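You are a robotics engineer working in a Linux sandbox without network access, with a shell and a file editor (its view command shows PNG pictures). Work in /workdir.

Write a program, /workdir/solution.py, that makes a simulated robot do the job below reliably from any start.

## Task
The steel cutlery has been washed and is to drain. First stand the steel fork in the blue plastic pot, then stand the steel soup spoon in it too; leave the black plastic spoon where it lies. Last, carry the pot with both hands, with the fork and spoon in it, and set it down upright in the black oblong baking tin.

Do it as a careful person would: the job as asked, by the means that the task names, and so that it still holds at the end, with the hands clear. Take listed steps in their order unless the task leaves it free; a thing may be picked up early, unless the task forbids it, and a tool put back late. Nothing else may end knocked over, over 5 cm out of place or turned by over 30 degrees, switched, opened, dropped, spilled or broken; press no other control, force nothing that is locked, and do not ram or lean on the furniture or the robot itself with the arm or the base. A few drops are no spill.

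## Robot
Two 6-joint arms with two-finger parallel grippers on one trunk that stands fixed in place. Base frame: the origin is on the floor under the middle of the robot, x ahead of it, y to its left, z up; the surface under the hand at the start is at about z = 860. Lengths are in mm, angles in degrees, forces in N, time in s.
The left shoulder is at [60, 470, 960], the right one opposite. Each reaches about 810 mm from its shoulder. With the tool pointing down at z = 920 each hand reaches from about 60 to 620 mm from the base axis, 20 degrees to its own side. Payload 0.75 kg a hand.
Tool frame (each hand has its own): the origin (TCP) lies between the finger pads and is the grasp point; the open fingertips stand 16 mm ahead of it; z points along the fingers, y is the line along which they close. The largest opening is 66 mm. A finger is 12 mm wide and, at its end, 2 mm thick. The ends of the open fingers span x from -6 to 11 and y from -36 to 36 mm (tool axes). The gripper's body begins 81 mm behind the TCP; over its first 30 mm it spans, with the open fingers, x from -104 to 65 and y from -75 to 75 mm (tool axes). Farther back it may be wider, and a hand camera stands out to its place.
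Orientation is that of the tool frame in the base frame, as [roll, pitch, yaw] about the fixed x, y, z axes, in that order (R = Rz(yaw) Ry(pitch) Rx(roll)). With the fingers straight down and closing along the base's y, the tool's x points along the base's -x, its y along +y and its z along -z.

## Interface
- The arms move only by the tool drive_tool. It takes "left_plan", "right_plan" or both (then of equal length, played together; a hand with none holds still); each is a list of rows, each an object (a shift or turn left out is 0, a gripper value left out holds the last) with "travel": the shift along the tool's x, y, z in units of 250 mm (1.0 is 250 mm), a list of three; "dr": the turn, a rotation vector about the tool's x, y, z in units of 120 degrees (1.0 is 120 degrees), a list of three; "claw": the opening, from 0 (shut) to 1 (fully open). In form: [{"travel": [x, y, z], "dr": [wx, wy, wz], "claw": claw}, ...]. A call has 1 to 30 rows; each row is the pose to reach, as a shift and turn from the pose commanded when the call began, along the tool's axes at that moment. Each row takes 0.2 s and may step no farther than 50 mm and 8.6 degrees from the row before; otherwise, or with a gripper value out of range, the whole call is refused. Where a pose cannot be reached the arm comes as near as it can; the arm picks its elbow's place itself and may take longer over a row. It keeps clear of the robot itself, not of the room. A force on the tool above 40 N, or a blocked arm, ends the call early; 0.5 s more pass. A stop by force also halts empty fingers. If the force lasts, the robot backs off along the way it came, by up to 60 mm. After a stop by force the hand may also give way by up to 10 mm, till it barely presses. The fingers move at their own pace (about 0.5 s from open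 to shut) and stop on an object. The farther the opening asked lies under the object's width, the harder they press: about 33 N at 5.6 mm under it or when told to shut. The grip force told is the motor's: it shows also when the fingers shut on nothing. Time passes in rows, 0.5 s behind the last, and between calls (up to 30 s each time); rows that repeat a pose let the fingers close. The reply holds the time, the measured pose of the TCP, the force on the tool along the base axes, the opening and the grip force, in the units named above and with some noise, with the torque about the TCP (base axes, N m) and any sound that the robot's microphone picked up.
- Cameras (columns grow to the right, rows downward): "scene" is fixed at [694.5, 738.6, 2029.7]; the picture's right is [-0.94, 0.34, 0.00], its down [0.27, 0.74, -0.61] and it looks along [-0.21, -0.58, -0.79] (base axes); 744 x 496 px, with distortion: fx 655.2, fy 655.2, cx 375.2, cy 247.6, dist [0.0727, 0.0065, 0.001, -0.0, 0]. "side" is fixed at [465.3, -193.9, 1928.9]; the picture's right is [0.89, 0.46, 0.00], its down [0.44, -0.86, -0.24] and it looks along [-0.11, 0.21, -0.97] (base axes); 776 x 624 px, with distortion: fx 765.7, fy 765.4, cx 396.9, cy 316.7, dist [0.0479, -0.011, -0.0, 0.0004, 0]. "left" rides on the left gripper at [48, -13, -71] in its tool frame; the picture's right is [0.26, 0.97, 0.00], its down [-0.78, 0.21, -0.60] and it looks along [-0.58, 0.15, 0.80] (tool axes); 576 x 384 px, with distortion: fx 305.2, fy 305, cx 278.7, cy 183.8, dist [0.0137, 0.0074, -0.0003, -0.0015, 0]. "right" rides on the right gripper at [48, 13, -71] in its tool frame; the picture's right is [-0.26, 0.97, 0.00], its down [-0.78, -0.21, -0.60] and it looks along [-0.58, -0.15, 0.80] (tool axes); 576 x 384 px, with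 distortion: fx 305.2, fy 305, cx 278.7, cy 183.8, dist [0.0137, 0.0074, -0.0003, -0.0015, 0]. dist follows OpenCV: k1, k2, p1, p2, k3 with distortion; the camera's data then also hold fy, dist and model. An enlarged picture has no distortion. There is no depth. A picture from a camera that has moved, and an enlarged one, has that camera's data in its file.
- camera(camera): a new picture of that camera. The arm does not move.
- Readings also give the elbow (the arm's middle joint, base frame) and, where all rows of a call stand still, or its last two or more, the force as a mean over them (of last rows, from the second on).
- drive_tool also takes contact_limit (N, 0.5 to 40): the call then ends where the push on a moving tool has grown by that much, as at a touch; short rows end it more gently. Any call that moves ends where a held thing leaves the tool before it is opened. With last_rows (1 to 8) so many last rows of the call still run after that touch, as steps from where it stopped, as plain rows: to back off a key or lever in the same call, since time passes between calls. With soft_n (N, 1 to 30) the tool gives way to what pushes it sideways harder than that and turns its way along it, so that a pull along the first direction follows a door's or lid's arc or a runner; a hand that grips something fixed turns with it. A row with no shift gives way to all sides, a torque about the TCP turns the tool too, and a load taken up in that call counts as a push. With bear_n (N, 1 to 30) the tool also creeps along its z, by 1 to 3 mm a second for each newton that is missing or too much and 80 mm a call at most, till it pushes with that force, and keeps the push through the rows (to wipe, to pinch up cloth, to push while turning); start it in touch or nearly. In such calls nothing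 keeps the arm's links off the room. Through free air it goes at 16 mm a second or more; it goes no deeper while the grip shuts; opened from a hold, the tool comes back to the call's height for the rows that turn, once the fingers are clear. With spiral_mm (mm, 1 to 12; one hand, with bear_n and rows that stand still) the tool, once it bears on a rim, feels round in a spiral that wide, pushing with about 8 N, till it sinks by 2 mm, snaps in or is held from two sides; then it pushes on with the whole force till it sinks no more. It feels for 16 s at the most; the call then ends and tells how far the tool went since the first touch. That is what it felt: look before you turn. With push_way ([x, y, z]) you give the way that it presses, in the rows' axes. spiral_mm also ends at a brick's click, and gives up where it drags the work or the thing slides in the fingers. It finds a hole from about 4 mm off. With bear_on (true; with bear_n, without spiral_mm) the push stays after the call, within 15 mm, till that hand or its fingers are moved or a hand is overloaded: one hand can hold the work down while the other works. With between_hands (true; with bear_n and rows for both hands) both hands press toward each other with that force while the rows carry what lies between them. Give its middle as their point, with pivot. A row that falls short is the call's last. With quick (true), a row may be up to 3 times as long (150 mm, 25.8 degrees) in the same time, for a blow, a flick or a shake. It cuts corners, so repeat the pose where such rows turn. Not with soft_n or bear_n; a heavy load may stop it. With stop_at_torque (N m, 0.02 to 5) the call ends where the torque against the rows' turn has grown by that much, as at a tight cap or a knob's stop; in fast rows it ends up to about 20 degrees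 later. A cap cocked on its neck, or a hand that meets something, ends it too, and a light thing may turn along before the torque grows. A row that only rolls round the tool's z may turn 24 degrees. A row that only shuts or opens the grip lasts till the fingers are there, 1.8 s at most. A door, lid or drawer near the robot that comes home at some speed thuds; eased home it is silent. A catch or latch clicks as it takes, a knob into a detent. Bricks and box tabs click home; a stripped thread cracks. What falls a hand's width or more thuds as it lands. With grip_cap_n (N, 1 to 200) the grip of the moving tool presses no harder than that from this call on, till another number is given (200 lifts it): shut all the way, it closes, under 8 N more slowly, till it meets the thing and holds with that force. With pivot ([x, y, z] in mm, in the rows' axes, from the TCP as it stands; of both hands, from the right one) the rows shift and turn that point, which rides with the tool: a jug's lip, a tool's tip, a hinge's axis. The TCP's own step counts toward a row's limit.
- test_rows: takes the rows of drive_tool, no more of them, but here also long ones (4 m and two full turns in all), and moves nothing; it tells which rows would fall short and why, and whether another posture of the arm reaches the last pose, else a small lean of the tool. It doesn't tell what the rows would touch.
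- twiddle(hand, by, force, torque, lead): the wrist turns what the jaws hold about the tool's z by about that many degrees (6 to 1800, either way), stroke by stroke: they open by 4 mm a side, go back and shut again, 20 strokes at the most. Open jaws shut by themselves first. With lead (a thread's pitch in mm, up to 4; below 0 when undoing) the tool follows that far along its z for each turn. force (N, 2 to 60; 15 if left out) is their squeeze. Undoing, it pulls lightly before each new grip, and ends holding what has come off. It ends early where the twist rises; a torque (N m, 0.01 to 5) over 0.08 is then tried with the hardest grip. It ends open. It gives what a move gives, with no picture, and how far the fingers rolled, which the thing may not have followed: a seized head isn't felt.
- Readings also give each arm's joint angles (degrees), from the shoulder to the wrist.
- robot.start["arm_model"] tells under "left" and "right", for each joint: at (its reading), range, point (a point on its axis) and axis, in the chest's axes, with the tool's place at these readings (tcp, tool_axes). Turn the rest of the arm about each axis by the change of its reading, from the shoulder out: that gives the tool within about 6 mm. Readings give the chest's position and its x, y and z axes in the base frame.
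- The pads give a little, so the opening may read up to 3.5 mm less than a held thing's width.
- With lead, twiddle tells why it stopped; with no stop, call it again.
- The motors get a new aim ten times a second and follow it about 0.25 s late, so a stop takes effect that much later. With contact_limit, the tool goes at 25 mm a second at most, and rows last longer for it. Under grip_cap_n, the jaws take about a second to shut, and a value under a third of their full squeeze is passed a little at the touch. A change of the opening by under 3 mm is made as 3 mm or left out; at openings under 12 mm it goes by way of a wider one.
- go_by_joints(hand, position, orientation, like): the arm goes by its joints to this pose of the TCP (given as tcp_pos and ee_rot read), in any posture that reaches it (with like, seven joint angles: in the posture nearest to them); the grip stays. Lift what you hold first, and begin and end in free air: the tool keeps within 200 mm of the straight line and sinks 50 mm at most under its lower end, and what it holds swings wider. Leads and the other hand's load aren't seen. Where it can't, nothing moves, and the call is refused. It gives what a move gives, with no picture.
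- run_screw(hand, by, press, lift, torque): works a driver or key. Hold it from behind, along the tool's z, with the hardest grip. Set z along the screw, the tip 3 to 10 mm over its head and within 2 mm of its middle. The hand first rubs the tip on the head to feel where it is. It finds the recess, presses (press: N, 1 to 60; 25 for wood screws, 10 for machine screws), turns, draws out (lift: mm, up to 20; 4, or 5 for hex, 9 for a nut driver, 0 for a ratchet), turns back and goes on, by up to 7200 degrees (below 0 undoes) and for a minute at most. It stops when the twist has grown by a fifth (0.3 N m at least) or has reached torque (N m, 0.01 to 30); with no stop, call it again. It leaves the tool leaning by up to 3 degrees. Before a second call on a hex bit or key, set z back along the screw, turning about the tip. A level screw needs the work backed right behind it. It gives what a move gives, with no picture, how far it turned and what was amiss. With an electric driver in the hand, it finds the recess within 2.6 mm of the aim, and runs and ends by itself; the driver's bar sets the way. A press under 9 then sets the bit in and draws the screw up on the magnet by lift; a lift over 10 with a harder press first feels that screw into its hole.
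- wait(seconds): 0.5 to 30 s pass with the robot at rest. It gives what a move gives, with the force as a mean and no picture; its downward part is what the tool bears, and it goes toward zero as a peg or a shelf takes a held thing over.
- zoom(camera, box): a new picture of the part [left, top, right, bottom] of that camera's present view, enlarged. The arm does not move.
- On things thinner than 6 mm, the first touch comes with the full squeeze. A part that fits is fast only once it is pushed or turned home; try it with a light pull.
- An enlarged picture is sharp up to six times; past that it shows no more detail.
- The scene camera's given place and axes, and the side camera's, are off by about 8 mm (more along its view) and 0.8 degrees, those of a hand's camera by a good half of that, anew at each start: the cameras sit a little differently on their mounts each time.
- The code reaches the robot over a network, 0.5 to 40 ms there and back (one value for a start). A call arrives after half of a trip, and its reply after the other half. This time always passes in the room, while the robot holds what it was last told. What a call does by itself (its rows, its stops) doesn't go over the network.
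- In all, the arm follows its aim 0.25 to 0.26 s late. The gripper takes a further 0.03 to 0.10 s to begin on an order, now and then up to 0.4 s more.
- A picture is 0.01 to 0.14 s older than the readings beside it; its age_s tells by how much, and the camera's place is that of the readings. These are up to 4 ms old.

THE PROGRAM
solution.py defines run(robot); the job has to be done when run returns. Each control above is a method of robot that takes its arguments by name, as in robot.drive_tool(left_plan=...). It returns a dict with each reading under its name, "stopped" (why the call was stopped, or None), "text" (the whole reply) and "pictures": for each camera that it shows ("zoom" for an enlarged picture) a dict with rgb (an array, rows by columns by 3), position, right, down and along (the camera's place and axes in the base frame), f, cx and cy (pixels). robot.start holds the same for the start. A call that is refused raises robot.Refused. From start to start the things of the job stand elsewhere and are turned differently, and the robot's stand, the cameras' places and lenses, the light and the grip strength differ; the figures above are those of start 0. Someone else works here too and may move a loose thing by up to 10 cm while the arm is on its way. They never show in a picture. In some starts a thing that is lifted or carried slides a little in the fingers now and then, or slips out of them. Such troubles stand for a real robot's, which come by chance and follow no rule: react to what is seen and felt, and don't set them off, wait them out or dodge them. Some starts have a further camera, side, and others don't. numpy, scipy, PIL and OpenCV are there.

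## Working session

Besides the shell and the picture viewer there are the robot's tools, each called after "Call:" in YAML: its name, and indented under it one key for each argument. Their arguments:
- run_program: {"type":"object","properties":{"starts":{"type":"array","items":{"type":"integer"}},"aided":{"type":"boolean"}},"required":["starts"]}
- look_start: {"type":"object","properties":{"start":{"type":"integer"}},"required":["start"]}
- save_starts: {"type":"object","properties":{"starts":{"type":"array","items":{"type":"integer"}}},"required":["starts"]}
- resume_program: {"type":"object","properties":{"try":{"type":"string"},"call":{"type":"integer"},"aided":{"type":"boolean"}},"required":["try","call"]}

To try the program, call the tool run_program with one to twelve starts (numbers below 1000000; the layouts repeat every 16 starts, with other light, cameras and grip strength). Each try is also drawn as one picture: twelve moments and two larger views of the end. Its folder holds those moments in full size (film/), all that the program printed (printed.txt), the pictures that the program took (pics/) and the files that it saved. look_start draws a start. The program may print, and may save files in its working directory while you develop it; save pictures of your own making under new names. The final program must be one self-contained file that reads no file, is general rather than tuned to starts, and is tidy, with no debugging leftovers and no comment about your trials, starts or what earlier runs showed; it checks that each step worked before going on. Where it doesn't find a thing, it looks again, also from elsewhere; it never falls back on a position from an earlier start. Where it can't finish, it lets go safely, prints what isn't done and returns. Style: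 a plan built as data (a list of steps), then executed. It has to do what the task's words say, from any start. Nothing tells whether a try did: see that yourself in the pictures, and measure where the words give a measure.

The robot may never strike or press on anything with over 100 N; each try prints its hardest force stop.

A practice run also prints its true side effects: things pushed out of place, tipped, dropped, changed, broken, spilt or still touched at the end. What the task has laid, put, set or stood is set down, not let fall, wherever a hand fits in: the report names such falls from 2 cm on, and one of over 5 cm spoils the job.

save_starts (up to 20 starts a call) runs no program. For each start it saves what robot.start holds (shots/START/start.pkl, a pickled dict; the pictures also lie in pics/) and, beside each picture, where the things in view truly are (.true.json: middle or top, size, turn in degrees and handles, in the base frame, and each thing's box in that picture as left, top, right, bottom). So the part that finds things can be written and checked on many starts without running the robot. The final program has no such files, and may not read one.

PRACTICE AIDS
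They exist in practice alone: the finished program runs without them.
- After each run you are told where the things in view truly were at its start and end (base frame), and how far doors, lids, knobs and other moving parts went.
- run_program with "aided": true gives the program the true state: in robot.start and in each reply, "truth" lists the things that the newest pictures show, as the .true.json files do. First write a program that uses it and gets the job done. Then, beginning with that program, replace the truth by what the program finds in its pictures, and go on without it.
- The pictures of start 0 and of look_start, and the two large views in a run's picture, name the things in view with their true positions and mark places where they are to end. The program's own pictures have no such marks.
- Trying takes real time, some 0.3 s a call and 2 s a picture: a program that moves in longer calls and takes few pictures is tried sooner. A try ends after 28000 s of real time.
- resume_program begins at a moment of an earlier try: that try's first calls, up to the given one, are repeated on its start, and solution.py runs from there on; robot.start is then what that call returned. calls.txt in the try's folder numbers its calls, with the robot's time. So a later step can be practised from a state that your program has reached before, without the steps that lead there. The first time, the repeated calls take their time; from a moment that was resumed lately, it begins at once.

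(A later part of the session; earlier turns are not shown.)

```bash
cd /workdir && cat src/d_job.py
```

```text
# ---------------------------------------------------------------- looking round

PARK = (120.0, 330.0, 1075.0)                  # the left hand's place; the right one's mirrors it
WAIT = (300.0, 380.0, 1075.0)
LOOKOUTS = ((190.0, 200.0, 0.0), (190.0, 30.0, 0.0), (340.0, 120.0, 0.0), (200.0, 300.0, 35.0))   # x, y, heading
LOOKOUT_Z = 1150.0
CLEAR_Z = 1060.0


class Job:
    """What the robot knows of the state of its work."""

    def __init__(self, robot):
        self.rig = Rig(robot)
        self.room = Room()
        self.held = None           # the piece of cutlery in a hand
        self.carry = None          # the pot between both hands
        self.pot_in_tin = False

    def free_arms(self):
        return [arm for arm in self.rig.arms.values() if not self.carry and not (self.held and self.held.arm is arm)]

    def load_of(self, arm):
        return [self.held.points()] if self.held and self.held.arm is arm else []


def mirrored_pose(arm, x, y, z, heading, pitch=0.0):
    return Pose(np.array([x, -arm.side * y, z]), pointing(-arm.side * heading, pitch))


def park(job, arm):
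    """Take a hand out of the fixed cameras' way; with a load, it stays over the counter."""
    goal = mirrored_pose(arm, *(WAIT if job.load_of(arm) else PARK), -67.0)
    if norm(arm.forward(arm.aim).at - goal.at) > 15.0:
        job.rig.rise(arm, CLEAR_Z)
        job.rig.travel(arm, goal, job.room, job.load_of(arm))
        job.rig.anchor(arm)


def viewpoints(job, with_hands):
    """Views of the counter, one after another: the fixed cameras', then the free hands' from high up."""
    rig = job.rig
    rig.wide = {camera: rig.look(camera) for camera in rig.fixed_cameras}
    yield from rig.wide.items()
    for arm in job.free_arms() if with_hands else ():
        for x, y, heading in LOOKOUTS:
            rig.travel(arm, mirrored_pose(arm, x, y, LOOKOUT_Z, heading, 10.0), job.room, claw=1.0)
            yield arm.hand, rig.look(arm.hand)
        park(job, arm)


def sight(rig, camera, view, kinds):
    """Where one view shows the pot, the tin and these pieces of cutlery."""
    def closer(points):
        return (camera in rig.wide and rig.look_closely(camera, points)) or view

    pot = spot_pot(view)
    pot = pot and best_of([fit_pot(view, pot)], seen=0.5, support=0.6)
    hidden = [pot.place(POT_BODY)] if pot else []
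    seen = {"pot": pot, "tin": find_tin(view.without(hidden, 2))}
    for kind in kinds:
        for guess in piece_places(view.without(hidden, 2), kind, WORK_AREA):
            close = closer(guess.place(box_points((-35, 225), (-40, 40), (0, 0), pitch=300)))
            seen[kind] = recognise(close.without(hidden, 4), kind, guess)
            if seen[kind]:
                break
    return {name: pose for name, pose in seen.items() if pose}


def survey(job, needed, also=(), with_hands=True):
    """Look till the things needed are found; what is seen of the pot and the tin goes into job.room."""
    for arm in job.rig.arms.values():
        park(job, arm)
    found = {}
    for camera, view in viewpoints(job, with_hands):
        seen = sight(job.rig, camera, view, [kind for kind in OUTLINES if kind in (*needed, *also) and kind not in found])
        shift = found["pot"].at - seen["pot"].at if "pot" in found and "pot" in seen else np.zeros(3)
        found = {name: pose.shifted(shift) for name, pose in seen.items()} | found
        job.room.pot, job.room.tin = found.get("pot", job.room.pot), found.get("tin", job.room.tin)
        if all(name in found for name in needed):
            break
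    else:
        raise Setback("cannot find the " + " or the ".join(name for name in needed if name not in found))
    for arm in job.rig.arms.values():
        park(job, arm)
    return found


def check_pot_has_stayed(job):
    """Raise a Setback if a fixed camera shows blue near the pot where the survey had none."""
    for camera, before in job.rig.wide.items():
        near = before.silhouette(job.room.pot.place(POT_BODY * [3.6, 3.6, 1.0])) > 0
        known = cv2.dilate(is_blue(before.rgb).astype(np.uint8), np.ones((9, 9), np.uint8)) > 0
        fresh = is_blue(job.rig.look(camera).rgb) & near & ~known
        if fresh.sum() > 0.08 * before.silhouette(job.room.pot.place(POT_BODY)).sum():
            raise Setback("the pot has been moved")


def penalty(value, wanted, scale):
    """A cost that grows quickly as a value falls short of what is wanted."""
    return (np.maximum(wanted - value, 0.0) / scale) ** 2


def cramp(arm, poses):
    """A cost for coming near the joints' limits; infinite beyond them."""
    leeway = arm.leeway(poses)
    return penalty(leeway, 12.0, 7.0) if leeway > 3.0 else np.inf


def overreach(stretch):
    """A cost for a long reach, where the joints' friction reads as a large force."""
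    return np.where(stretch < 590.0, penalty(520.0, stretch, 26.0), np.inf)


def strain(arm, poses):
    return cramp(arm, poses) + overreach(max(arm.stretch(pose) for pose in poses))


# ---------------------------------------------------------------- the cutlery

PICK_GAP = 36.0
TOUCH_GAP = 27.0
HANDLE_GAPS = (2.0, 19.0)                      # what the opening reads with a handle between the fingers
FINGER_END = np.array([3.1, 0.0, FINGERTIP])
SEATS = ((16.0, 0.0), (20.0, -24.0))           # for the first and second piece: lean, and its tip's place


@dataclass
class Grasp:
    """A pinch across a lying handle, with the piece's head in the hand camera's view."""
    arm: Arm
    along: float         # from the end of the handle
    pitch: float
    skew: float = 0.0    # for where the wrist cannot turn all the way; the pads then turn the piece

    def in_hand(self, piece):
        return replace(self, skew=0.0).tool(piece).inverse().then(piece)

    def tool(self, piece, height=0.0, back=0.0):
        axes = pointing(piece.heading + self.skew, self.pitch)
        corner = 5.3 * abs(np.sin(np.radians(self.pitch)))
        end = piece.place([self.along, 0, 0]) - level(piece.heading) * back + UP * (height + corner - PIECE_TOP)
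        return Pose(end - axes @ FINGER_END, axes)

    def lookout(self, piece, height):
        """A pose from which the whole piece is seen, swung toward the shoulder where the arm is too short."""
        tool = self.tool(piece, height, 30.0 + height * (0.3 + np.tan(np.radians(self.pitch))))
        point = piece.place([self.along, 0, 0])
        hinge = level(heading_of(self.arm.shoulder - point) + 90.0)
        poses = [Pose(point, turn(*hinge * angle)).then(tool.shifted(-point)) for angle in range(0, 31, 5)]
        return next((pose for pose in poses if self.arm.stretch(pose) < 530.0), poses[-1])

    def approach(self, piece):
        high = replace(self, pitch=0.0).lookout(piece, 150.0)
        return [high, self.lookout(piece, 45.0), self.tool(piece, 18.0), self.tool(piece)]


@dataclass
class Held:
    kind: str
    arm: Arm
    came_from: Pose
    in_hand: Pose

    def points(self):
        return self.in_hand.place(box_points((0, PIECE_LENGTH), (-15, 15), (0, 0), pitch=20))


def insertion(in_hand, pot, heading, count):
    """Tool poses that put a piece head first into the pot, leaning toward the heading, away from the hand:
    with its tip over the pot's mouth, within it, and on its floor."""
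    lean, seat = SEATS[count]
    axes = turn(0, 0, heading + 180.0) @ turn(0, 90.0 - lean, 0)
    tips = ((-2.0, POT_HEIGHT + 22.0), (0.25 * seat - 2.0, POT_HEIGHT - 25.0), (seat, POT_FLOOR))
    return [Pose(pot.at + level(heading) * ahead + UP * height - axes[:, 0] * PIECE_LENGTH, axes).then(in_hand.inverse())
            for ahead, height in tips]


def choose_heading(arm, in_hand, room):
    """The cost and heading of the best insertion.  The handles are to lean one way, clear of the hands."""
    wished = next(iter(room.standing.values()), 0.0)
    options = []
    for heading in range(-90, 91, 15):
        poses = insertion(in_hand, room.pot, heading, len(room.standing))
        cost = abs(heading - wished) / 25 + strain(arm, poses)
        if np.isfinite(cost):
            hand = poses[-1].place(hand_points(PICK_GAP))
            clearance = min(replace(room, standing={}).clearance(hand).min(), hand[:, 2].min() - COUNTER_Z)
            cost += penalty(clearance, 16.0, 5.0)
        options.append((cost, heading))
    return min(options)


def choose_grasp(arms, piece, room, clutter=np.zeros((0, 2))):
    """The grasp that keeps best clear of other things and lets the hand go on into the pot."""
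    options = []
    for arm, along, pitch, skew in product(arms, range(28, 57, 7), range(-20, 41, 10), (0.0, -11.0, 11.0)):
        grasp = Grasp(arm, along, pitch, skew)
        poses = grasp.approach(piece)
        cost = abs(along - 42.0) / 20 + abs(pitch - 10.0) / 15 + abs(skew) / 4 + strain(arm, poses)
        if not np.isfinite(cost):
            continue
        clearance = room.clearance(np.vstack([pose.place(hand_points(PICK_GAP)) for pose in poses[1:]])).min()
        beside = outside(np.abs(clutter[:, 0] - along) - 7.0, np.abs(clutter[:, 1]) - PICK_GAP / 2 - 5.0)
        cost += penalty(clearance, 24.0, 7.5) + penalty(beside.min(initial=99.0), 7.0, 7.0)
        if clearance > 3.0:
            options.append((cost + choose_heading(arm, grasp.in_hand(piece), room)[0], grasp))
    cost, grasp = min(options, key=lambda option: option[0], default=(np.inf, None))
    if not np.isfinite(cost):
        raise Setback("no hand can get at the handle")
    return grasp


def lying(piece, along):
    """A fitted piece laid level about the place where it is to be gripped."""
    return Pose(piece.place([along, 0, 0]), turn(0, 0, piece.heading)).then(Pose(np.array([-along, 0.0, 0.0])))


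def home_in(job, kind):
    """Bring a hand just over a piece's handle, looking again at each height."""
    rig = job.rig
    expected = survey(job, ("pot", kind))[kind]
    grasp = choose_grasp(rig.arms.values(), expected, job.room)
    arm = grasp.arm
    rig.travel(arm, grasp.approach(expected)[0], job.room, claw=1.0)
    view = rig.look(arm.hand)
    places = piece_places(view, kind, area_round(middle_of(expected), 170.0))
    piece = next(filter(None, (recognise(view, kind, guess) for guess in places)), None)
    if not piece or norm(middle_of(piece) - middle_of(expected)) > 60.0 or abs(wrapped(piece.heading - expected.heading)) > 15.0:
        raise Setback(f"the {kind} is not where it was seen")
    piece = lying(piece, grasp.along)
    grasp = choose_grasp([arm], piece, job.room.shifted(piece.at - expected.at), clutter_beside(view, piece))
    for stage, spread in ((1, (15, 15, 8, 2, 3, 5)), (2, (2, 8, 2, 2, 3, 3))):
        check_pot_has_stayed(job)
        rig.settle({arm: grasp.approach(piece)[stage]}, claw=PICK_GAP / FULL_GAP)
        view = rig.look(arm.hand)
        fits = [fit_piece(view, kind, piece.then(Pose(np.array([x, y, 0.0]))), spread)
                for x, y in product((0.0, -spread[0], spread[0]), (0.0, -10.0, 10.0))]
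        piece = best_of(fits, seen=0.4, support=0.55)
        if not piece:
            raise Setback(f"the {kind} is no longer under the hand")
        piece = lying(piece, grasp.along)
    return grasp, piece


def pick_up(job, kind):
    rig = job.rig
    grasp, piece = home_in(job, kind)
    arm = grasp.arm
    missing = arm.forward(arm.aim).at - arm.pose.at
    rig.move({arm: grasp.tool(piece, 8.0).shifted(missing)}, step=5.0, claw=TOUCH_GAP / FULL_GAP)
    if not rig.lower_to_touch([arm], 30.0):
        raise Setback("the fingers did not find the counter")
    rig.hover(arm, 0.6)
    job.held = Held(kind, arm, arm.pose.then(grasp.in_hand(piece)), grasp.in_hand(piece))
    rig.grip([arm], 0.0)
    check_grip(job)
    rig.move({arm: arm.forward(arm.aim).shifted(70.0 * UP)}, step=12.0)
    check_grip(job)


def check_grip(job):
    """Raise a Setback, and forget the piece, if the fingers have shut on nothing."""
    held = job.held
    if held.arm.gap > HANDLE_GAPS[1]:
        job.rig.grip([held.arm], 0.0)
    if held.arm.gap < HANDLE_GAPS[0]:
        job.held = None
        raise Setback(f"the {held.kind} is not in the hand")


def look_at_load(job):
    """A view from the hand that holds a piece, from which the piece's place in the fingers is renewed."""
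    held, arm = job.held, job.held.arm
    check_grip(job)
    view = job.rig.look(arm.hand)
    pinch = held.in_hand.inverse().place(FINGER_END) * [1, 0, 0]
    fits = [fit_piece(view, held.kind, arm.pose.then(held.in_hand).then(Pose(np.array([slide, 0.0, 0.0]))),
                      (8, 1, 1, 3, 5, 2), (5, 3, 2, 1.5), pinch) for slide in (0.0, -12.0, 12.0)]
    piece = best_of(fits, seen=0.25, support=0.55)
    if piece:
        held.in_hand = arm.pose.inverse().then(piece)
    return view.without([arm.pose.then(held.in_hand).place(part) for part in PIECE_PARTS[held.kind]], 4)


def upright_about(pot, height):
    """A fitted pot stood upright about the point of its axis at this height."""
    return Pose(pot.place([0, 0, height]) - UP * height)


def pot_lookout(job, view, mouth, heading):
    """A pose near the one over the pot's mouth from which the camera sees the pot past the fingers."""
    arm, load = job.held.arm, job.held.points()
    marks = job.room.pot.place(np.vstack([ring(POT_RADIUS + 14.0, POT_HEIGHT), POT_BODY[::4]]))
    options = []
    for dip, back, aside, up in product((0, 15, 30, 45), (0, 35, 70), range(-120, 121, 20), (25, 60)):
        shift = level(heading + 90.0) * aside - level(heading) * back + UP * up
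        pose = Pose(mouth.at + shift, mouth.axes @ turn(0, -dip, 0))
        seen = sample(view.clear, view.project(arm.pose.then(pose.inverse()).place(marks))[None]).mean()
        if seen > 0.2 and job.room.clearance(pose.place(load)).min() > 20.0:
            way = [pose.toward(mouth, share) for share in (0.0, 0.5, 1.0)]
            options.append((norm(shift) / 500 + dip / 250 - seen + strain(arm, way) / 20, pose))
    cost, pose = min(options, key=lambda option: option[0], default=(np.inf, None))
    return pose if np.isfinite(cost) else mouth.shifted(40.0 * UP - 30.0 * level(heading))


def check_pot_is_at(job, view, pot):
    """Raise a Setback, with the hand drawn up and the pot found anew, unless the view shows the pot there."""
    if pot is None or pot_mismatch(view, pot) > 0.3:
        job.rig.rise(job.held.arm, 1170.0, step=12.0)
        survey(job, ("pot",))
        raise Setback("the pot is not under the hand")


def stand_in_pot(job, kind):
    rig, held, arm, count = job.rig, job.held, job.held.arm, len(job.room.standing)
    rig.rise(arm, CLEAR_Z)
    view = look_at_load(job)
    cost, heading = choose_heading(arm, held.in_hand, job.room)
    if not np.isfinite(cost):
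        lay_down(job)
        raise Setback(f"the pot is out of reach with this grip on the {kind}")
    mouth = insertion(held.in_hand, job.room.pot, heading, count)[0]
    rig.travel(arm, pot_lookout(job, view, mouth, heading), job.room, [held.points()])
    view = look_at_load(job)
    pot = pot_near(view, job.room.pot)
    check_pot_is_at(job, view, pot)
    pot = upright_about(pot, POT_HEIGHT)
    for stage in (0, 1):
        rig.settle({arm: insertion(held.in_hand, pot, heading, count)[stage]}, step=20.0 - 10.0 * stage, within=4.0)
        view = look_at_load(job)
        fit = fit_pot(view, pot, (5, 5, 3, 0.5, 0.5, 0.01), (9, 5, 3, 2))
        pot = upright_about(best_of([fit], seen=0.08, support=0.7) or pot, POT_HEIGHT)
        check_pot_is_at(job, view, pot)
    missing = arm.forward(arm.aim).at - arm.pose.at
    rig.move({arm: insertion(held.in_hand, pot, heading, count)[2].shifted(missing + 12.0 * UP)}, step=10.0)
    check_grip(job)
    rig.lower_to_touch([arm], 42.0)
    check_pot_is_at(job, look_at_load(job), pot)
    rig.grip([arm], PICK_GAP / FULL_GAP)
    job.held = None
    job.room.standing[kind] = heading
    rig.move({arm: arm.forward(arm.aim).shifted(45.0 * UP - 40.0 * level(heading))}, step=12.0, claw=1.0)
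    rig.look(arm.hand)
    rig.move({arm: arm.forward(arm.aim).shifted(70.0 * UP)})
    rig.look(arm.hand)
    if kind in survey(job, ("pot",), also=(kind,)):
        del job.room.standing[kind]
        raise Setback(f"the {kind} lies beside the pot")
    for camera in rig.wide:
        rig.look_closely(camera, job.room.pot.place(POT_BODY * [2.2, 2.2, 1.9]))


def lay_down(job):
    """Put the piece that is held back where it came from."""
    rig, held, arm = job.rig, job.held, job.held.arm
    tool = held.came_from.then(held.in_hand.inverse())
    rig.rise(arm, CLEAR_Z)
    rig.travel(arm, tool.shifted(150.0 * UP), job.room, [held.points()])
    rig.settle({arm: tool.shifted(25.0 * UP)})
    rig.lower_to_touch([arm], 45.0)
    rig.grip([arm], PICK_GAP / FULL_GAP)
    job.held = None


# ---------------------------------------------------------------- the pot

GRIP_HEIGHT = 84.0
GRIP_PITCH = 65.0
GRIP_REACH = 33.5          # how far from the pot's axis a hand's open fingertips meet its wall
SQUEEZE = 8.0
LIFT = TIN_HEIGHT + 20.0
STAND_OFF = 70.0


def cradle(pot, heading, back=0.0):
    """The tool pose in which both open fingertips touch the pot's wall, or stand so far back from it."""
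    axes = pointing(heading, GRIP_PITCH)
    return pot.then(Pose(UP * GRIP_HEIGHT - level(heading) * (GRIP_REACH + back) - axes @ FINGER_END, axes))


@dataclass
class Carry:
    """The pot pressed between the two open hands.  All but pot and origin is told in the pot's axes."""
    headings: dict
    aims: dict           # the tool poses aimed at
    readings: dict       # the tools' places as they were read at first
    origin: Pose         # where the pot was taken, by the fixed cameras
    pot: Pose
    trims: dict = field(default_factory=dict)

    @property
    def across(self):
        """The way from the left hand to the right one."""
        left, right = self.readings.values()
        return self.pot.axes @ level(heading_of(right - left))


def choose_spot(headings, pot, tin):
    """The cost and pose of the best spot in the tin: as near its middle as both arms reach with ease.
    The pot may be turned on the way, which lets the farther arm reach straighter."""
    grid = np.array(list(product(np.linspace(-82, 82, 9), np.linspace(-54, 54, 7), [0.0])))
    places, options = tin.place(grid) * [1, 1, 0] + UP * COUNTER_Z, []
    for twist in (-30.0, -15.0, 0.0, 15.0, 30.0):
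        costs = norm(grid / [82, 54, 1]) ** 2 + abs(twist) / 40
        for arm, heading in headings.items():
            tool = cradle(Pose(LIFT * UP), heading + twist)
            costs += overreach(arm.stretch(Pose(tool.at + places, tool.axes)))
        spot = Pose(places[costs.argmin()], turn(0, 0, twist))
        way = [pot.toward(spot, share).shifted(LIFT * UP) for share in np.linspace(0, 1, 6)] + [spot]
        options.append((costs.min() + sum(cramp(arm, [cradle(pose, heading) for pose in way] + [cradle(spot, heading, 40.0)])
                                          for arm, heading in headings.items()), spot))
    return min(options, key=lambda option: option[0])


def choose_headings(rig, room):
    """From where each hand is to come at the pot: as nearly opposite as the arms' reach allows."""
    options = []
    for left, right in product(range(-110, -39, 10), range(40, 111, 10)):
        headings = dict(zip(rig.arms.values(), (left, right)))
        cost = ((180 - right + left) / 36) ** 2 if 130 <= right - left <= 180 else np.inf
        for arm, heading in headings.items():
            back = cradle(room.pot, heading, STAND_OFF)
            cost += strain(arm, [back.shifted(110.0 * UP), back.shifted(55.0 * UP), back, cradle(room.pot, heading)])
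        if np.isfinite(cost):
            options.append((cost + choose_spot(headings, room.pot, room.tin)[0], headings))
    cost, headings = min(options, key=lambda option: option[0], default=(np.inf, None))
    if not np.isfinite(cost):
        raise Setback("the two hands cannot reach both the pot and the tin")
    return headings


def take_pot(job, _):
    rig = job.rig
    survey(job, ("pot", "tin"))
    headings = choose_headings(rig, job.room)
    pots = dict.fromkeys(headings, job.room.pot)
    for arm, heading in headings.items():
        rig.travel(arm, cradle(pots[arm], heading, STAND_OFF).shifted(110.0 * UP), job.room, claw=1.0)
    for back in (STAND_OFF, 30.0):
        check_pot_has_stayed(job)
        rig.settle({arm: cradle(pots[arm], heading, back) for arm, heading in headings.items()})
        for arm in headings:
            pot = pot_near(rig.look(arm.hand), pots[arm])
            if not pot:
                raise Setback(f"the pot is not before the {arm.hand} hand")
            pots[arm] = upright_about(pot, GRIP_HEIGHT)
    rig.settle({arm: cradle(pots[arm], heading, 8.0) for arm, heading in headings.items()}, step=8.0)
    rig.move({arm: arm.forward(arm.aim).shifted(level(heading) * 8.0) for arm, heading in headings.items()}, step=3.0)
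    pot = Pose(np.mean([pose.at for pose in pots.values()], 0))
    job.carry = carry = Carry(headings, {arm: pot.inverse().then(arm.forward(arm.aim)) for arm in headings},
                              {arm: arm.pose.at - pot.at for arm in headings}, job.room.pot, pot)
    for share in (0.5, 1.0):
        squeeze(carry, share * SQUEEZE)
        rig.grip(headings, 1.0)
    rig.grip(headings, 1.0 - 4.0 / FULL_GAP)
    carry.readings = {arm: arm.pose.at - pot.at for arm in headings}
    for arm in headings:
        rig.look(arm.hand)


def squeeze(carry, force):
    for arm in carry.headings:
        arm.push = -arm.side * force * carry.across


def shift_pot(job, goal, stride):
    """Carry the pot to a pose in short moves, keeping the hands level with each other."""
    carry, begin = job.carry, job.carry.pot
    left, right = carry.headings
    for share in np.linspace(0, 1, int(norm(goal.at - begin.at) / stride) + 2)[1:]:
        carry.pot = pot = begin.toward(goal, share)
        squeeze(carry, SQUEEZE)
        job.rig.move({arm: pot.then(aim).shifted(carry.trims.get(arm, 0.0)) for arm, aim in carry.aims.items()},
                     step=stride / 3, hold=0)
        misses = {arm: pot.place(reading) - arm.pose.at for arm, reading in carry.readings.items()}
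        closed = (misses[right] - misses[left]) @ carry.across
        for arm, miss in misses.items():
            miss = miss - arm.side * carry.across * closed / 2
            carry.trims[arm] = np.clip(carry.trims.get(arm, 0.0) + 0.6 * miss, -15.0, 15.0)


def carry_pot(job, _):
    rig, carry = job.rig, job.carry
    offset = carry.pot.at - carry.origin.at
    shift_pot(job, carry.pot.shifted(LIFT * UP), 9.0)
    for arm in carry.headings:
        rig.look(arm.hand)
    spot = choose_spot(carry.headings, carry.origin, job.room.tin)[1]
    shift_pot(job, spot.shifted(offset + LIFT * UP), 24.0)
    for camera in (*HANDS, *rig.wide):
        rig.look(camera)
    shift_pot(job, spot.shifted(offset + 16.0 * UP), 9.0)
    job.room.pot = Pose(spot.at)
    set_pot_down(job)
    found = survey(job, ("pot", "tin"))
    job.pot_in_tin = bool(np.all(np.abs(found["tin"].inverse().place(found["pot"].at)[:2]) < TIN_HALF - 40.0))
    if not job.pot_in_tin:
        raise Setback("the pot does not stand in the tin")


def set_pot_down(job):
    rig, carry = job.rig, job.carry
    rig.lower_to_touch(carry.headings, 36.0)
    squeeze(carry, 0.0)
    rig.grip(carry.headings, 1.0)
    job.carry = None
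    rig.move({arm: arm.forward(arm.aim).shifted(8.0 * UP - 45.0 * carry.pot.axes @ level(heading))
              for arm, heading in carry.headings.items()}, step=8.0)


# ---------------------------------------------------------------- the plan

def is_taken_up(job, kind):
    return kind in job.room.standing or bool(job.held and job.held.kind == kind)


def stands_in_pot(job, kind):
    return kind in job.room.standing


def pot_is_taken(job, _):
    return job.pot_in_tin or job.carry is not None


def pot_is_in_tin(job, _):
    return job.pot_in_tin


@dataclass(frozen=True)
class Step:
    says: str
    act: Callable
    done: Callable
    thing: str
    tries: int = 6


PLAN = [
    Step("pick up the fork", pick_up, is_taken_up, "fork"),
    Step("stand the fork in the pot", stand_in_pot, stands_in_pot, "fork"),
    Step("pick up the spoon", pick_up, is_taken_up, "spoon"),
    Step("stand the spoon in the pot", stand_in_pot, stands_in_pot, "spoon"),
    Step("take the pot in both hands", take_pot, pot_is_taken, "pot"),
    Step("set the pot down in the tin", carry_pot, pot_is_in_tin, "pot"),
]


def steps_left(job):
    return [step for step in PLAN if not step.done(job, step.thing)]


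def attempt(job, says, act, *arguments):
    try:
        act(job, *arguments)
    except (Setback, job.rig.robot.Refused) as setback:
        print(f"Could not {says}: {setback}.")
        job.rig.fixed_cameras.reverse()


def run(robot):
    """Always go on with the first step whose result does not hold, so that what was lost is done again."""
    job, tries = Job(robot), Counter()
    while steps_left(job):
        step = steps_left(job)[0]
        tries[step] += 1
        if tries[step] > step.tries:
            break
        attempt(job, step.says, step.act, step.thing)
    undone = [step.says for step in steps_left(job)]
    if job.held:
        attempt(job, f"lay the {job.held.kind} down", lay_down)
    if job.carry:
        attempt(job, "set the pot down", set_pot_down)
    for arm in job.free_arms():
        attempt(job, f"take the {arm.hand} hand away", park, arm)
    print("Not done: " + "; ".join(undone) + "." if undone else "The pot stands in the tin with the fork and the spoon in it.")
```

```bash
cd /workdir && cat tmp/lib.py tmp/tp.py tmp/tv.py tr.sh pic.py; ls runs; ls tmp | head -80
```

```text
import sys,pickle,json,time,glob,os
os.chdir('/workdir')
exec(''.join(open(f'src/{n}.py').read() for n in ('a_head','b_vision','c_arm','d_job')))
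np.set_printoptions(precision=1,suppress=True,linewidth=190)
def load(run):
    d=f'runs/{run}'; start,log=pickle.load(open(d+'/log.pkl','rb'))
    files=sorted(glob.glob(d+'/pics/*.png'),key=lambda f:int(os.path.basename(f).split('_')[0]))
    rd=lambda f: cv2.imread(f)[...,::-1].copy()
    for c,p in start['pictures'].items(): p['rgb']=rd(f'{d}/pics/000_{c}.png')
    files=[f for f in files if not os.path.basename(f).startswith('000_')]
    i=0
    for n,k,r in log:
        if isinstance(r,dict) and r.get('pictures'):
            for c,p in r['pictures'].items():
                assert files[i].endswith(c+'.png'),(files[i],c); p['rgb']=rd(files[i]); p['file']=files[i]; i+=1
    return start,[None]+log
class FR:
    class Refused(Exception): pass
    def __init__(s,start): s.start=start
def view_at(start,log,n,rig=None):
    """the view of call n as the program had it"""
    rig=rig or Rig(FR(start)); v=None
    for name,k,r in log[1:n+1]:
        if not isinstance(r,dict): continue
        if 'left_tcp_pos' in r:
            for a in rig.arms.values(): a.read(r)
        if name=='camera' and k['camera'] in HANDS and (len(rig.mount_errors[k['camera']])<5 or r is log[n][2]): v=rig.hand_view(rig.arms[k['camera']],r['pictures'][k['camera']])
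    name,k,r=log[n]
    if not(name=='camera' and k['camera'] in HANDS): v=View(list(r['pictures'].values())[0])
    return v,rig
def truth_at(start,log,n):
    t={}
    for r in [start]+[x[2] for x in log[1:n+1]]:
        if isinstance(r,dict):
            for th in r.get('truth') or []: t[th['name']]=th
    return t
def draw(v,items=(),mask=True,scale=1):
    im=v.rgb[...,::-1].astype(np.uint8).copy()
    if mask:
        cs,_=cv2.findContours((v.clear<.5).astype(np.uint8),cv2.RETR_LIST,cv2.CHAIN_APPROX_NONE); cv2.drawContours(im,cs,-1,(255,0,255),1)
    im=cv2.resize(im,None,fx=scale,fy=scale)
    for pts,col in items:
        for p in v.project(pts): cv2.circle(im,(int((p[0]+.5)*scale),int((p[1]+.5)*scale)),1,col,-1)
    return im
def sheet(ims,cols,out,w=576):
    ims=[cv2.resize(i,(w,int(i.shape[0]*w/i.shape[1]))) for i in ims]; h=max(i.shape[0] for i in ims)
    ims=[np.pad(i,((0,h-i.shape[0]),(0,0),(0,0))) for i in ims]
    while len(ims)%cols: ims.append(np.zeros_like(ims[0]))
    cv2.imwrite(out,np.vstack([np.hstack(ims[i:i+cols]) for i in range(0,len(ims),cols)]))
import sys,pickle,json,time; sys.path.insert(0,'.')
exec(''.join(open(f'src/{n}.py').read() for n in ('a_head','b_vision','c_arm','d_job')))
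np.set_printoptions(precision=0,suppress=True,linewidth=170)
def truths(s):
    t={}
    for c in ['scene','side','left','right']:
        for th in json.load(open(f'shots/{s}/pics/000_{c}.true.json'))['things']: t[th['name']]=th
    return t
class R: pass
for s in range(16):
    r=R(); r.start=pickle.load(open(f'shots/{s}/start.pkl','rb')); t=truths(s); job=Job(r); rig=job.rig
    room=Room(on_counter(*t['cutlery pot']['centre'][:2]),on_counter(*t['pie tin']['centre'][:2],t['pie tin']['yaw']))
    o=f'{s} '
    for arm in rig.arms.values():
        P=arm.inverse(mirrored_pose(arm,*PARK,-67.)); c,path=rig.route(arm,arm.aim,P,Room()); arm.aim=P; o+=f'park {c:.0f} '
        if s==0: print([round(arm.leeway([mirrored_pose(arm,x,y,LOOKOUT_Z,h,10.)])) for x,y,h in LOOKOUTS],P)
    for k,n in (('fork','fork'),('spoon','soup spoon')):
        piece=on_counter(*t[n]['centre'][:2],t[n]['yaw'],5).then(Pose(np.array([-95.,0,0]))); t0=time.time()
        g=choose_grasp(rig.arms.values(),piece,room); ih=g.tool(piece).inverse().then(piece); c,h=choose_heading(g.arm,ih,room); arm=g.arm
        cl=room.clearance(g.tool(piece).place(hand_points(36))).min()
        c1,_=rig.route(arm,arm.aim,arm.inverse(g.approach(piece)[0]),room)
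        up=g.tool(piece); up=next(p for p in [up.shifted(UP*(z-up.at[2])) for z in range(1060,870,-15)] if arm.leeway([p])>3 and arm.stretch(p)<588); o+=f'z{up.at[2]:.0f} st{arm.stretch(g.tool(piece)):.0f} '; ins=insertion(arm,ih,room.pot,h,len(room.standing))
        c2,p=rig.route(arm,arm.inverse(up),arm.inverse(ins[0]),room,[Held(k,arm,piece,ih).points()])
        o+=f'| {k} {arm.hand[0]} s{g.along:.0f} a{g.pitch:.0f} k{g.skew:.0f} cl{cl:.0f} H{h} c{c:.1f} routes {c1:.0f} {c2:.0f} n{len(p)} {time.time()-t0:.1f}s '
        room.standing[k]=h
    t0=time.time(); H=choose_headings(rig,room); c,spot=choose_spot(H,room.pot,room.tin)
    o+=f"| {list(H.values())} tw{spot.heading:.0f} c{c:.1f} spot {room.tin.inverse().place(spot.at)[:2]} str {[round(a.stretch(cradle(spot,h).shifted(LIFT*UP))) for a,h in H.items()]} {time.time()-t0:.1f}s"
    print(o)
import sys,pickle,json,time; sys.path.insert(0,'.')
exec(open('src/a_head.py').read()+open('src/b_vision.py').read())
np.set_printoptions(precision=0,suppress=True,linewidth=170)
def truths(s):
    t={}
    for c in ['scene','side','left','right']:
        for th in json.load(open(f'shots/{s}/pics/000_{c}.true.json'))['things']: t[th['name']]=th
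    return t
NM={'fork':'fork','spoon':'soup spoon'}
if __name__=='__main__':
  for s in range(16):
    d=pickle.load(open(f'shots/{s}/start.pkl','rb')); t=truths(s)
    for cam in ('scene','side'):
        t0=time.time(); v=View(d['pictures'][cam]); o=f'{s} {cam} '
        p=spot_pot(v)
        if p:
            f=fit_pot(v,p); o+=f"pot {(f.pose.at-[*t['cutlery pot']['centre'][:2],860])[:2]} {f.support:.2f} "; v=v.without([f.pose.place(POT_BODY)],2)
        tin=find_tin(v)
        o+=f"tin {(tin.at-[*t['pie tin']['centre'][:2],860])[:2]} {(tin.heading-t['pie tin']['yaw']+90)%180-90:.0f} {fit_tin(v,tin).support:.2f} " if tin else 'NO TIN '
        for k in OUTLINES:
            T=t[NM[k]]; pl=piece_places(v,k,WORK_AREA)
            idx=[i for i,P in enumerate(pl) if norm(middle_of(P)-T['centre'])<45]
            o+=f"| {k[:2]} #{idx}/{len(pl)} "
            if idx: P=pl[idx[0]]; o+=f"{(middle_of(P)-T['centre'])[:2]} {wrapped(P.heading-T['yaw']):.0f}"
        print(o,f'{time.time()-t0:.1f}s')
#!/bin/bash
# tr.sh run from to : the trace between two call numbers
python3 - "$@" <<'P'
import sys,re
run,a,b=sys.argv[1],int(sys.argv[2]),int(sys.argv[3]); skip=sys.argv[4] if len(sys.argv)>4 else 'lower_to_touch|hover'; n=0
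for l in open(f'/workdir/runs/{run}/trace.txt'):
    m=re.search(r'\[(\d+)\] ',l[:22])
    if m: n=int(m.group(1))
    if a<=n<=b and not re.search(skip,l): print(re.sub(r' dR=\[.*?\]','',re.sub(r' +',' ',l.rstrip()))[:190])
P
"""pic.py cols width run:call[,call..] ... -> tmp/a.png ; call ranges a-b give all hand pictures, a+b all pictures"""
import sys; sys.path.insert(0,'/workdir/tmp')
from lib import *
ims=[]
for a in sys.argv[3:]:
    run,calls=a.split(':'); start,log=load(run)
    ns=[]
    for c in calls.split(','):
        if '-' in c: lo,hi=map(int,c.split('-')); ns+=[n for n in range(lo,min(hi+1,len(log))) if log[n][0]=='camera' and log[n][1]['camera'] in HANDS]
        elif '+' in c: lo,hi=map(int,c.split('+')); ns+=[n for n in range(lo,min(hi+1,len(log))) if log[n][0] in('camera','zoom')]
        else: ns.append(int(c))
    for n in ns:
        im=list(log[n][2]['pictures'].values())[0]['rgb'][...,::-1].copy(); cv2.putText(im,f'{run}:{n}',(5,22),0,.7,(0,255,0),2); ims.append(im)
sheet(ims,int(sys.argv[1]),'tmp/a.png',int(sys.argv[2]))
002_start0
003_start0
004_start0
005_start0
006_start0
006_start1
006_start2
007_start0
008_start2
008_start4
009_start0
009_start2
010_start0
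010_start2
011_start1
011_start3
011_start4
011_start5
011_start6
011_start7
011_start8
011_start9
a.png
b.png
d1.py
d2.py
ds.py
ds1.pkl
ds1.pkl.res
ds2.pkl
ds2.pkl.res
e_pinch.py
ev.py
ev2.py
fb.py
ff.py
fr.py
gr.py
ins.py
lib.py
m_scene_0.png
m_scene_1.png
m_scene_2.png
m_scene_3.png
m_side.png
m_side_0.png
m_side_1.png
m_side_2.png
m_side_3.png
mont.py
mont2.py
p2.py
potfit.py
rect1.py
rect2.py
t5.py
tc.py
tf.py
tips.py
tk.py
tp.py
tq.py
tt.py
tv.py
```

```bash
cd /workdir && cat tmp/tc.py tmp/tt.py; for s in 3 4 5 6 7; do echo "=== $s"; cat runs/011_start$s/printed.txt | head -30; done
```

```text
import sys; sys.path.insert(0,'/workdir/tmp')
from lib import *
for run in sys.argv[1:]:
    start,log=load(run)
    ns=[];gap=66
    for n in range(1,len(log)):
        r=log[n][2]
        if isinstance(r,dict) and 'left_finger_gap' in r: gap=(r['left_finger_gap'],r['right_finger_gap'])
        if log[n][0]=='camera' and log[n][1]['camera'] in HANDS and 55<gap[0]<65.5 and 55<gap[1]<65.5: ns.append(n)
    base={}
    for n in ns[:6]:
        v,rig=view_at(start,log,n); h=log[n][1]['camera']; arm=rig.arms[h]
        guess=arm.pose.then(cradle(Pose(np.zeros(3)),0).inverse())
        t0=time.time()
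        f=fit_outline(v,guess,body_border(POT_BODY),pot_edge,(5,5,8,8,8,0.01),(12,8,5,3,2,1.5),(0,0,GRIP_HEIGHT))
        rel=arm.pose.inverse().then(f.pose)
        if h not in base: base[h]=(rel, arm.pose.inverse().then(upright_about(f.pose,GRIP_HEIGHT)))
        # corrected up axis
        fix=base[h][1].axes[:,2]; r=np.cross(base[h][0].axes[:,2],fix); up=arm.pose.axes@turn(*np.degrees(r))@rel.axes[:,2]
        T=truth_at(start,log,n)['cutlery pot']
        print(run,n,h[0],f'{f.seen:.2f}/{f.support:.2f}','raw up',np.degrees(f.pose.axes[:2,2]),'corr',np.degrees(up[:2]),'tips in pot',f.pose.inverse().place(arm.pose.place(FINGER_END)),'truth',T['centre'],T['tilt'],'fit centre',f.pose.place([0,0,58]),f'{time.time()-t0:.2f}s')
import sys; sys.path.insert(0,'/workdir/tmp')
from lib import *
ims=[]
for run in ['011_start%d'%i for i in (1,7,8,9)]:
    start,log=load(run); gap=(66,66); done=set()
    for n in range(1,len(log)):
        r=log[n][2]
        if isinstance(r,dict) and 'left_finger_gap' in r: gap=(r['left_finger_gap'],r['right_finger_gap'])
        if log[n][0]=='camera' and log[n][1]['camera'] not in HANDS and 55<gap[0]<65.5 and 55<gap[1]<65.5 and log[n][1]['camera'] not in done:
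            cam=log[n][1]['camera']; done.add(cam)
            v,rig=view_at(start,log,n); old=find_tin(View(start['pictures'][cam]))
            pot=Pose(np.mean([a.pose.then(cradle(Pose(np.zeros(3)),0).inverse()).at for a in rig.arms.values()],0))
            w=v.without([b for a in rig.arms.values() for b in a.bodies()]+[pot.place(POT_BODY)],6)
            t0=time.time(); f=fit_tin(w,old,(8,4,3)); new=find_tin(w)
            o=f"{run} {n} {cam} {f.seen:.2f}/{f.support:.2f} d{f.pose.at-old.at} find {new and new.at-old.at} {time.time()-t0:.1f}s wrong:"
            for d in ((40,0),(0,40),(-40,0),(0,-40),(0,90),(0,-90),(-60,60),(-90,0)):
                g=fit_tin(w,old.shifted([*d,0]),(8,4,3)); o+=f' {g.support:.2f}/{norm(g.pose.at-old.at):.0f}'
            print(o)
            im=draw(w,[(f.pose.place(f.points[f.met&f.clear]),(0,255,0)),(f.pose.place(f.points[~f.met&f.clear]),(0,0,255))],scale=2); c=w.project(old.at)*2
            x,y=int(max(c[0]-250,0)),int(max(c[1]-230,0)); ims.append(im[y:y+460,x:x+500])
sheet(ims,4,'tmp/a.png',480)
=== 3
[12] Could not pick up the fork: the pot has been moved.
[118] Could not stand the spoon in the pot: the pot is not under the hand.
[130] Could not stand the spoon in the pot: the pot is not under the hand.
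[138] Could not stand the spoon in the pot: the pot is not under the hand.
[146] Could not stand the spoon in the pot: the pot is not under the hand.
[154] Could not stand the spoon in the pot: the pot is not under the hand.
[166] Could not stand the spoon in the pot: the pot is not under the hand.
[189] Not done: stand the spoon in the pot; take the pot in both hands; set the pot down in the tin.
=== 4
[68] Could not stand the fork in the pot: the fork lies beside the pot.
[78] Could not pick up the fork: no hand can get at the handle.
[84] Could not pick up the fork: no hand can get at the handle.
[94] Could not pick up the fork: no hand can get at the handle.
[100] Could not pick up the fork: no hand can get at the handle.
[110] Could not pick up the fork: no hand can get at the handle.
[110] Not done: pick up the fork; stand the fork in the pot; pick up the spoon; stand the spoon in the pot; take the pot in both hands; set the pot down in the tin.
=== 5
[14] Could not pick up the fork: the fork is no longer under the hand.
[26] Could not pick up the fork: the fork is no longer under the hand.
[38] Could not pick up the fork: the fork is no longer under the hand.
[51] Could not pick up the fork: the fork is no longer under the hand.
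[63] Could not pick up the fork: the fork is no longer under the hand.
[75] Could not pick up the fork: the fork is no longer under the hand.
[78] Not done: pick up the fork; stand the fork in the pot; pick up the spoon; stand the spoon in the pot; take the pot in both hands; set the pot down in the tin.
=== 6
[80] Could not stand the fork in the pot: the fork lies beside the pot.
[89] Could not pick up the fork: the fork is not where it was seen.
[100] Could not pick up the fork: the fork is not where it was seen.
[101] SOUND ['heard: thud']
[120] Could not pick up the fork: the fork is not where it was seen.
[131] Could not pick up the fork: the fork is not where it was seen.
[143] Could not pick up the fork: the fork is not where it was seen.
[147] Not done: pick up the fork; stand the fork in the pot; pick up the spoon; stand the spoon in the pot; take the pot in both hands; set the pot down in the tin.
=== 7
[192] STOP time: 243.3 | left_tcp_pos: [569.3, 130.4, 967.9] | left_ee_rot: [-179.9, 65.1, 94.5] | left_contact_force: [-5.3, 8.1, 2.3] | left_wrist_torque: [0.0, -0.06, 0.35] | left_finger_gap: 59.2 | left_gripper_force: 11.8 | left_jo
[192] Could not set the pot down in the tin: stopped in row 2 (right hand): the held thing left the tool; the commanded pose is now the measured one.
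[193] STOP time: 248.0 | left_tcp_pos: [561.8, 118.0, 994.1] | left_ee_rot: [175.3, 66.2, 88.4] | left_contact_force: [-0.2, 0.3, -0.3] | left_wrist_torque: [-0.1, -0.12, 0.22] | left_finger_gap: 61.2 | left_gripper_force: 0.2 | left_jo
[193] Could not set the pot down in the tin: stopped in row 21 (right hand): the force on the tool passed its limit at 40 N (the readings are from after the stop); the commanded pose is now the measured one.
[204] Could not set the pot down in the tin: the right hand cannot reach that far.
[204] Could not set the pot down in the tin: the right hand cannot reach that far.
[204] Could not set the pot down in the tin: the right hand cannot reach that far.
[204] Could not set the pot down in the tin: the right hand cannot reach that far.
[236] Not done: set the pot down in the tin.
```

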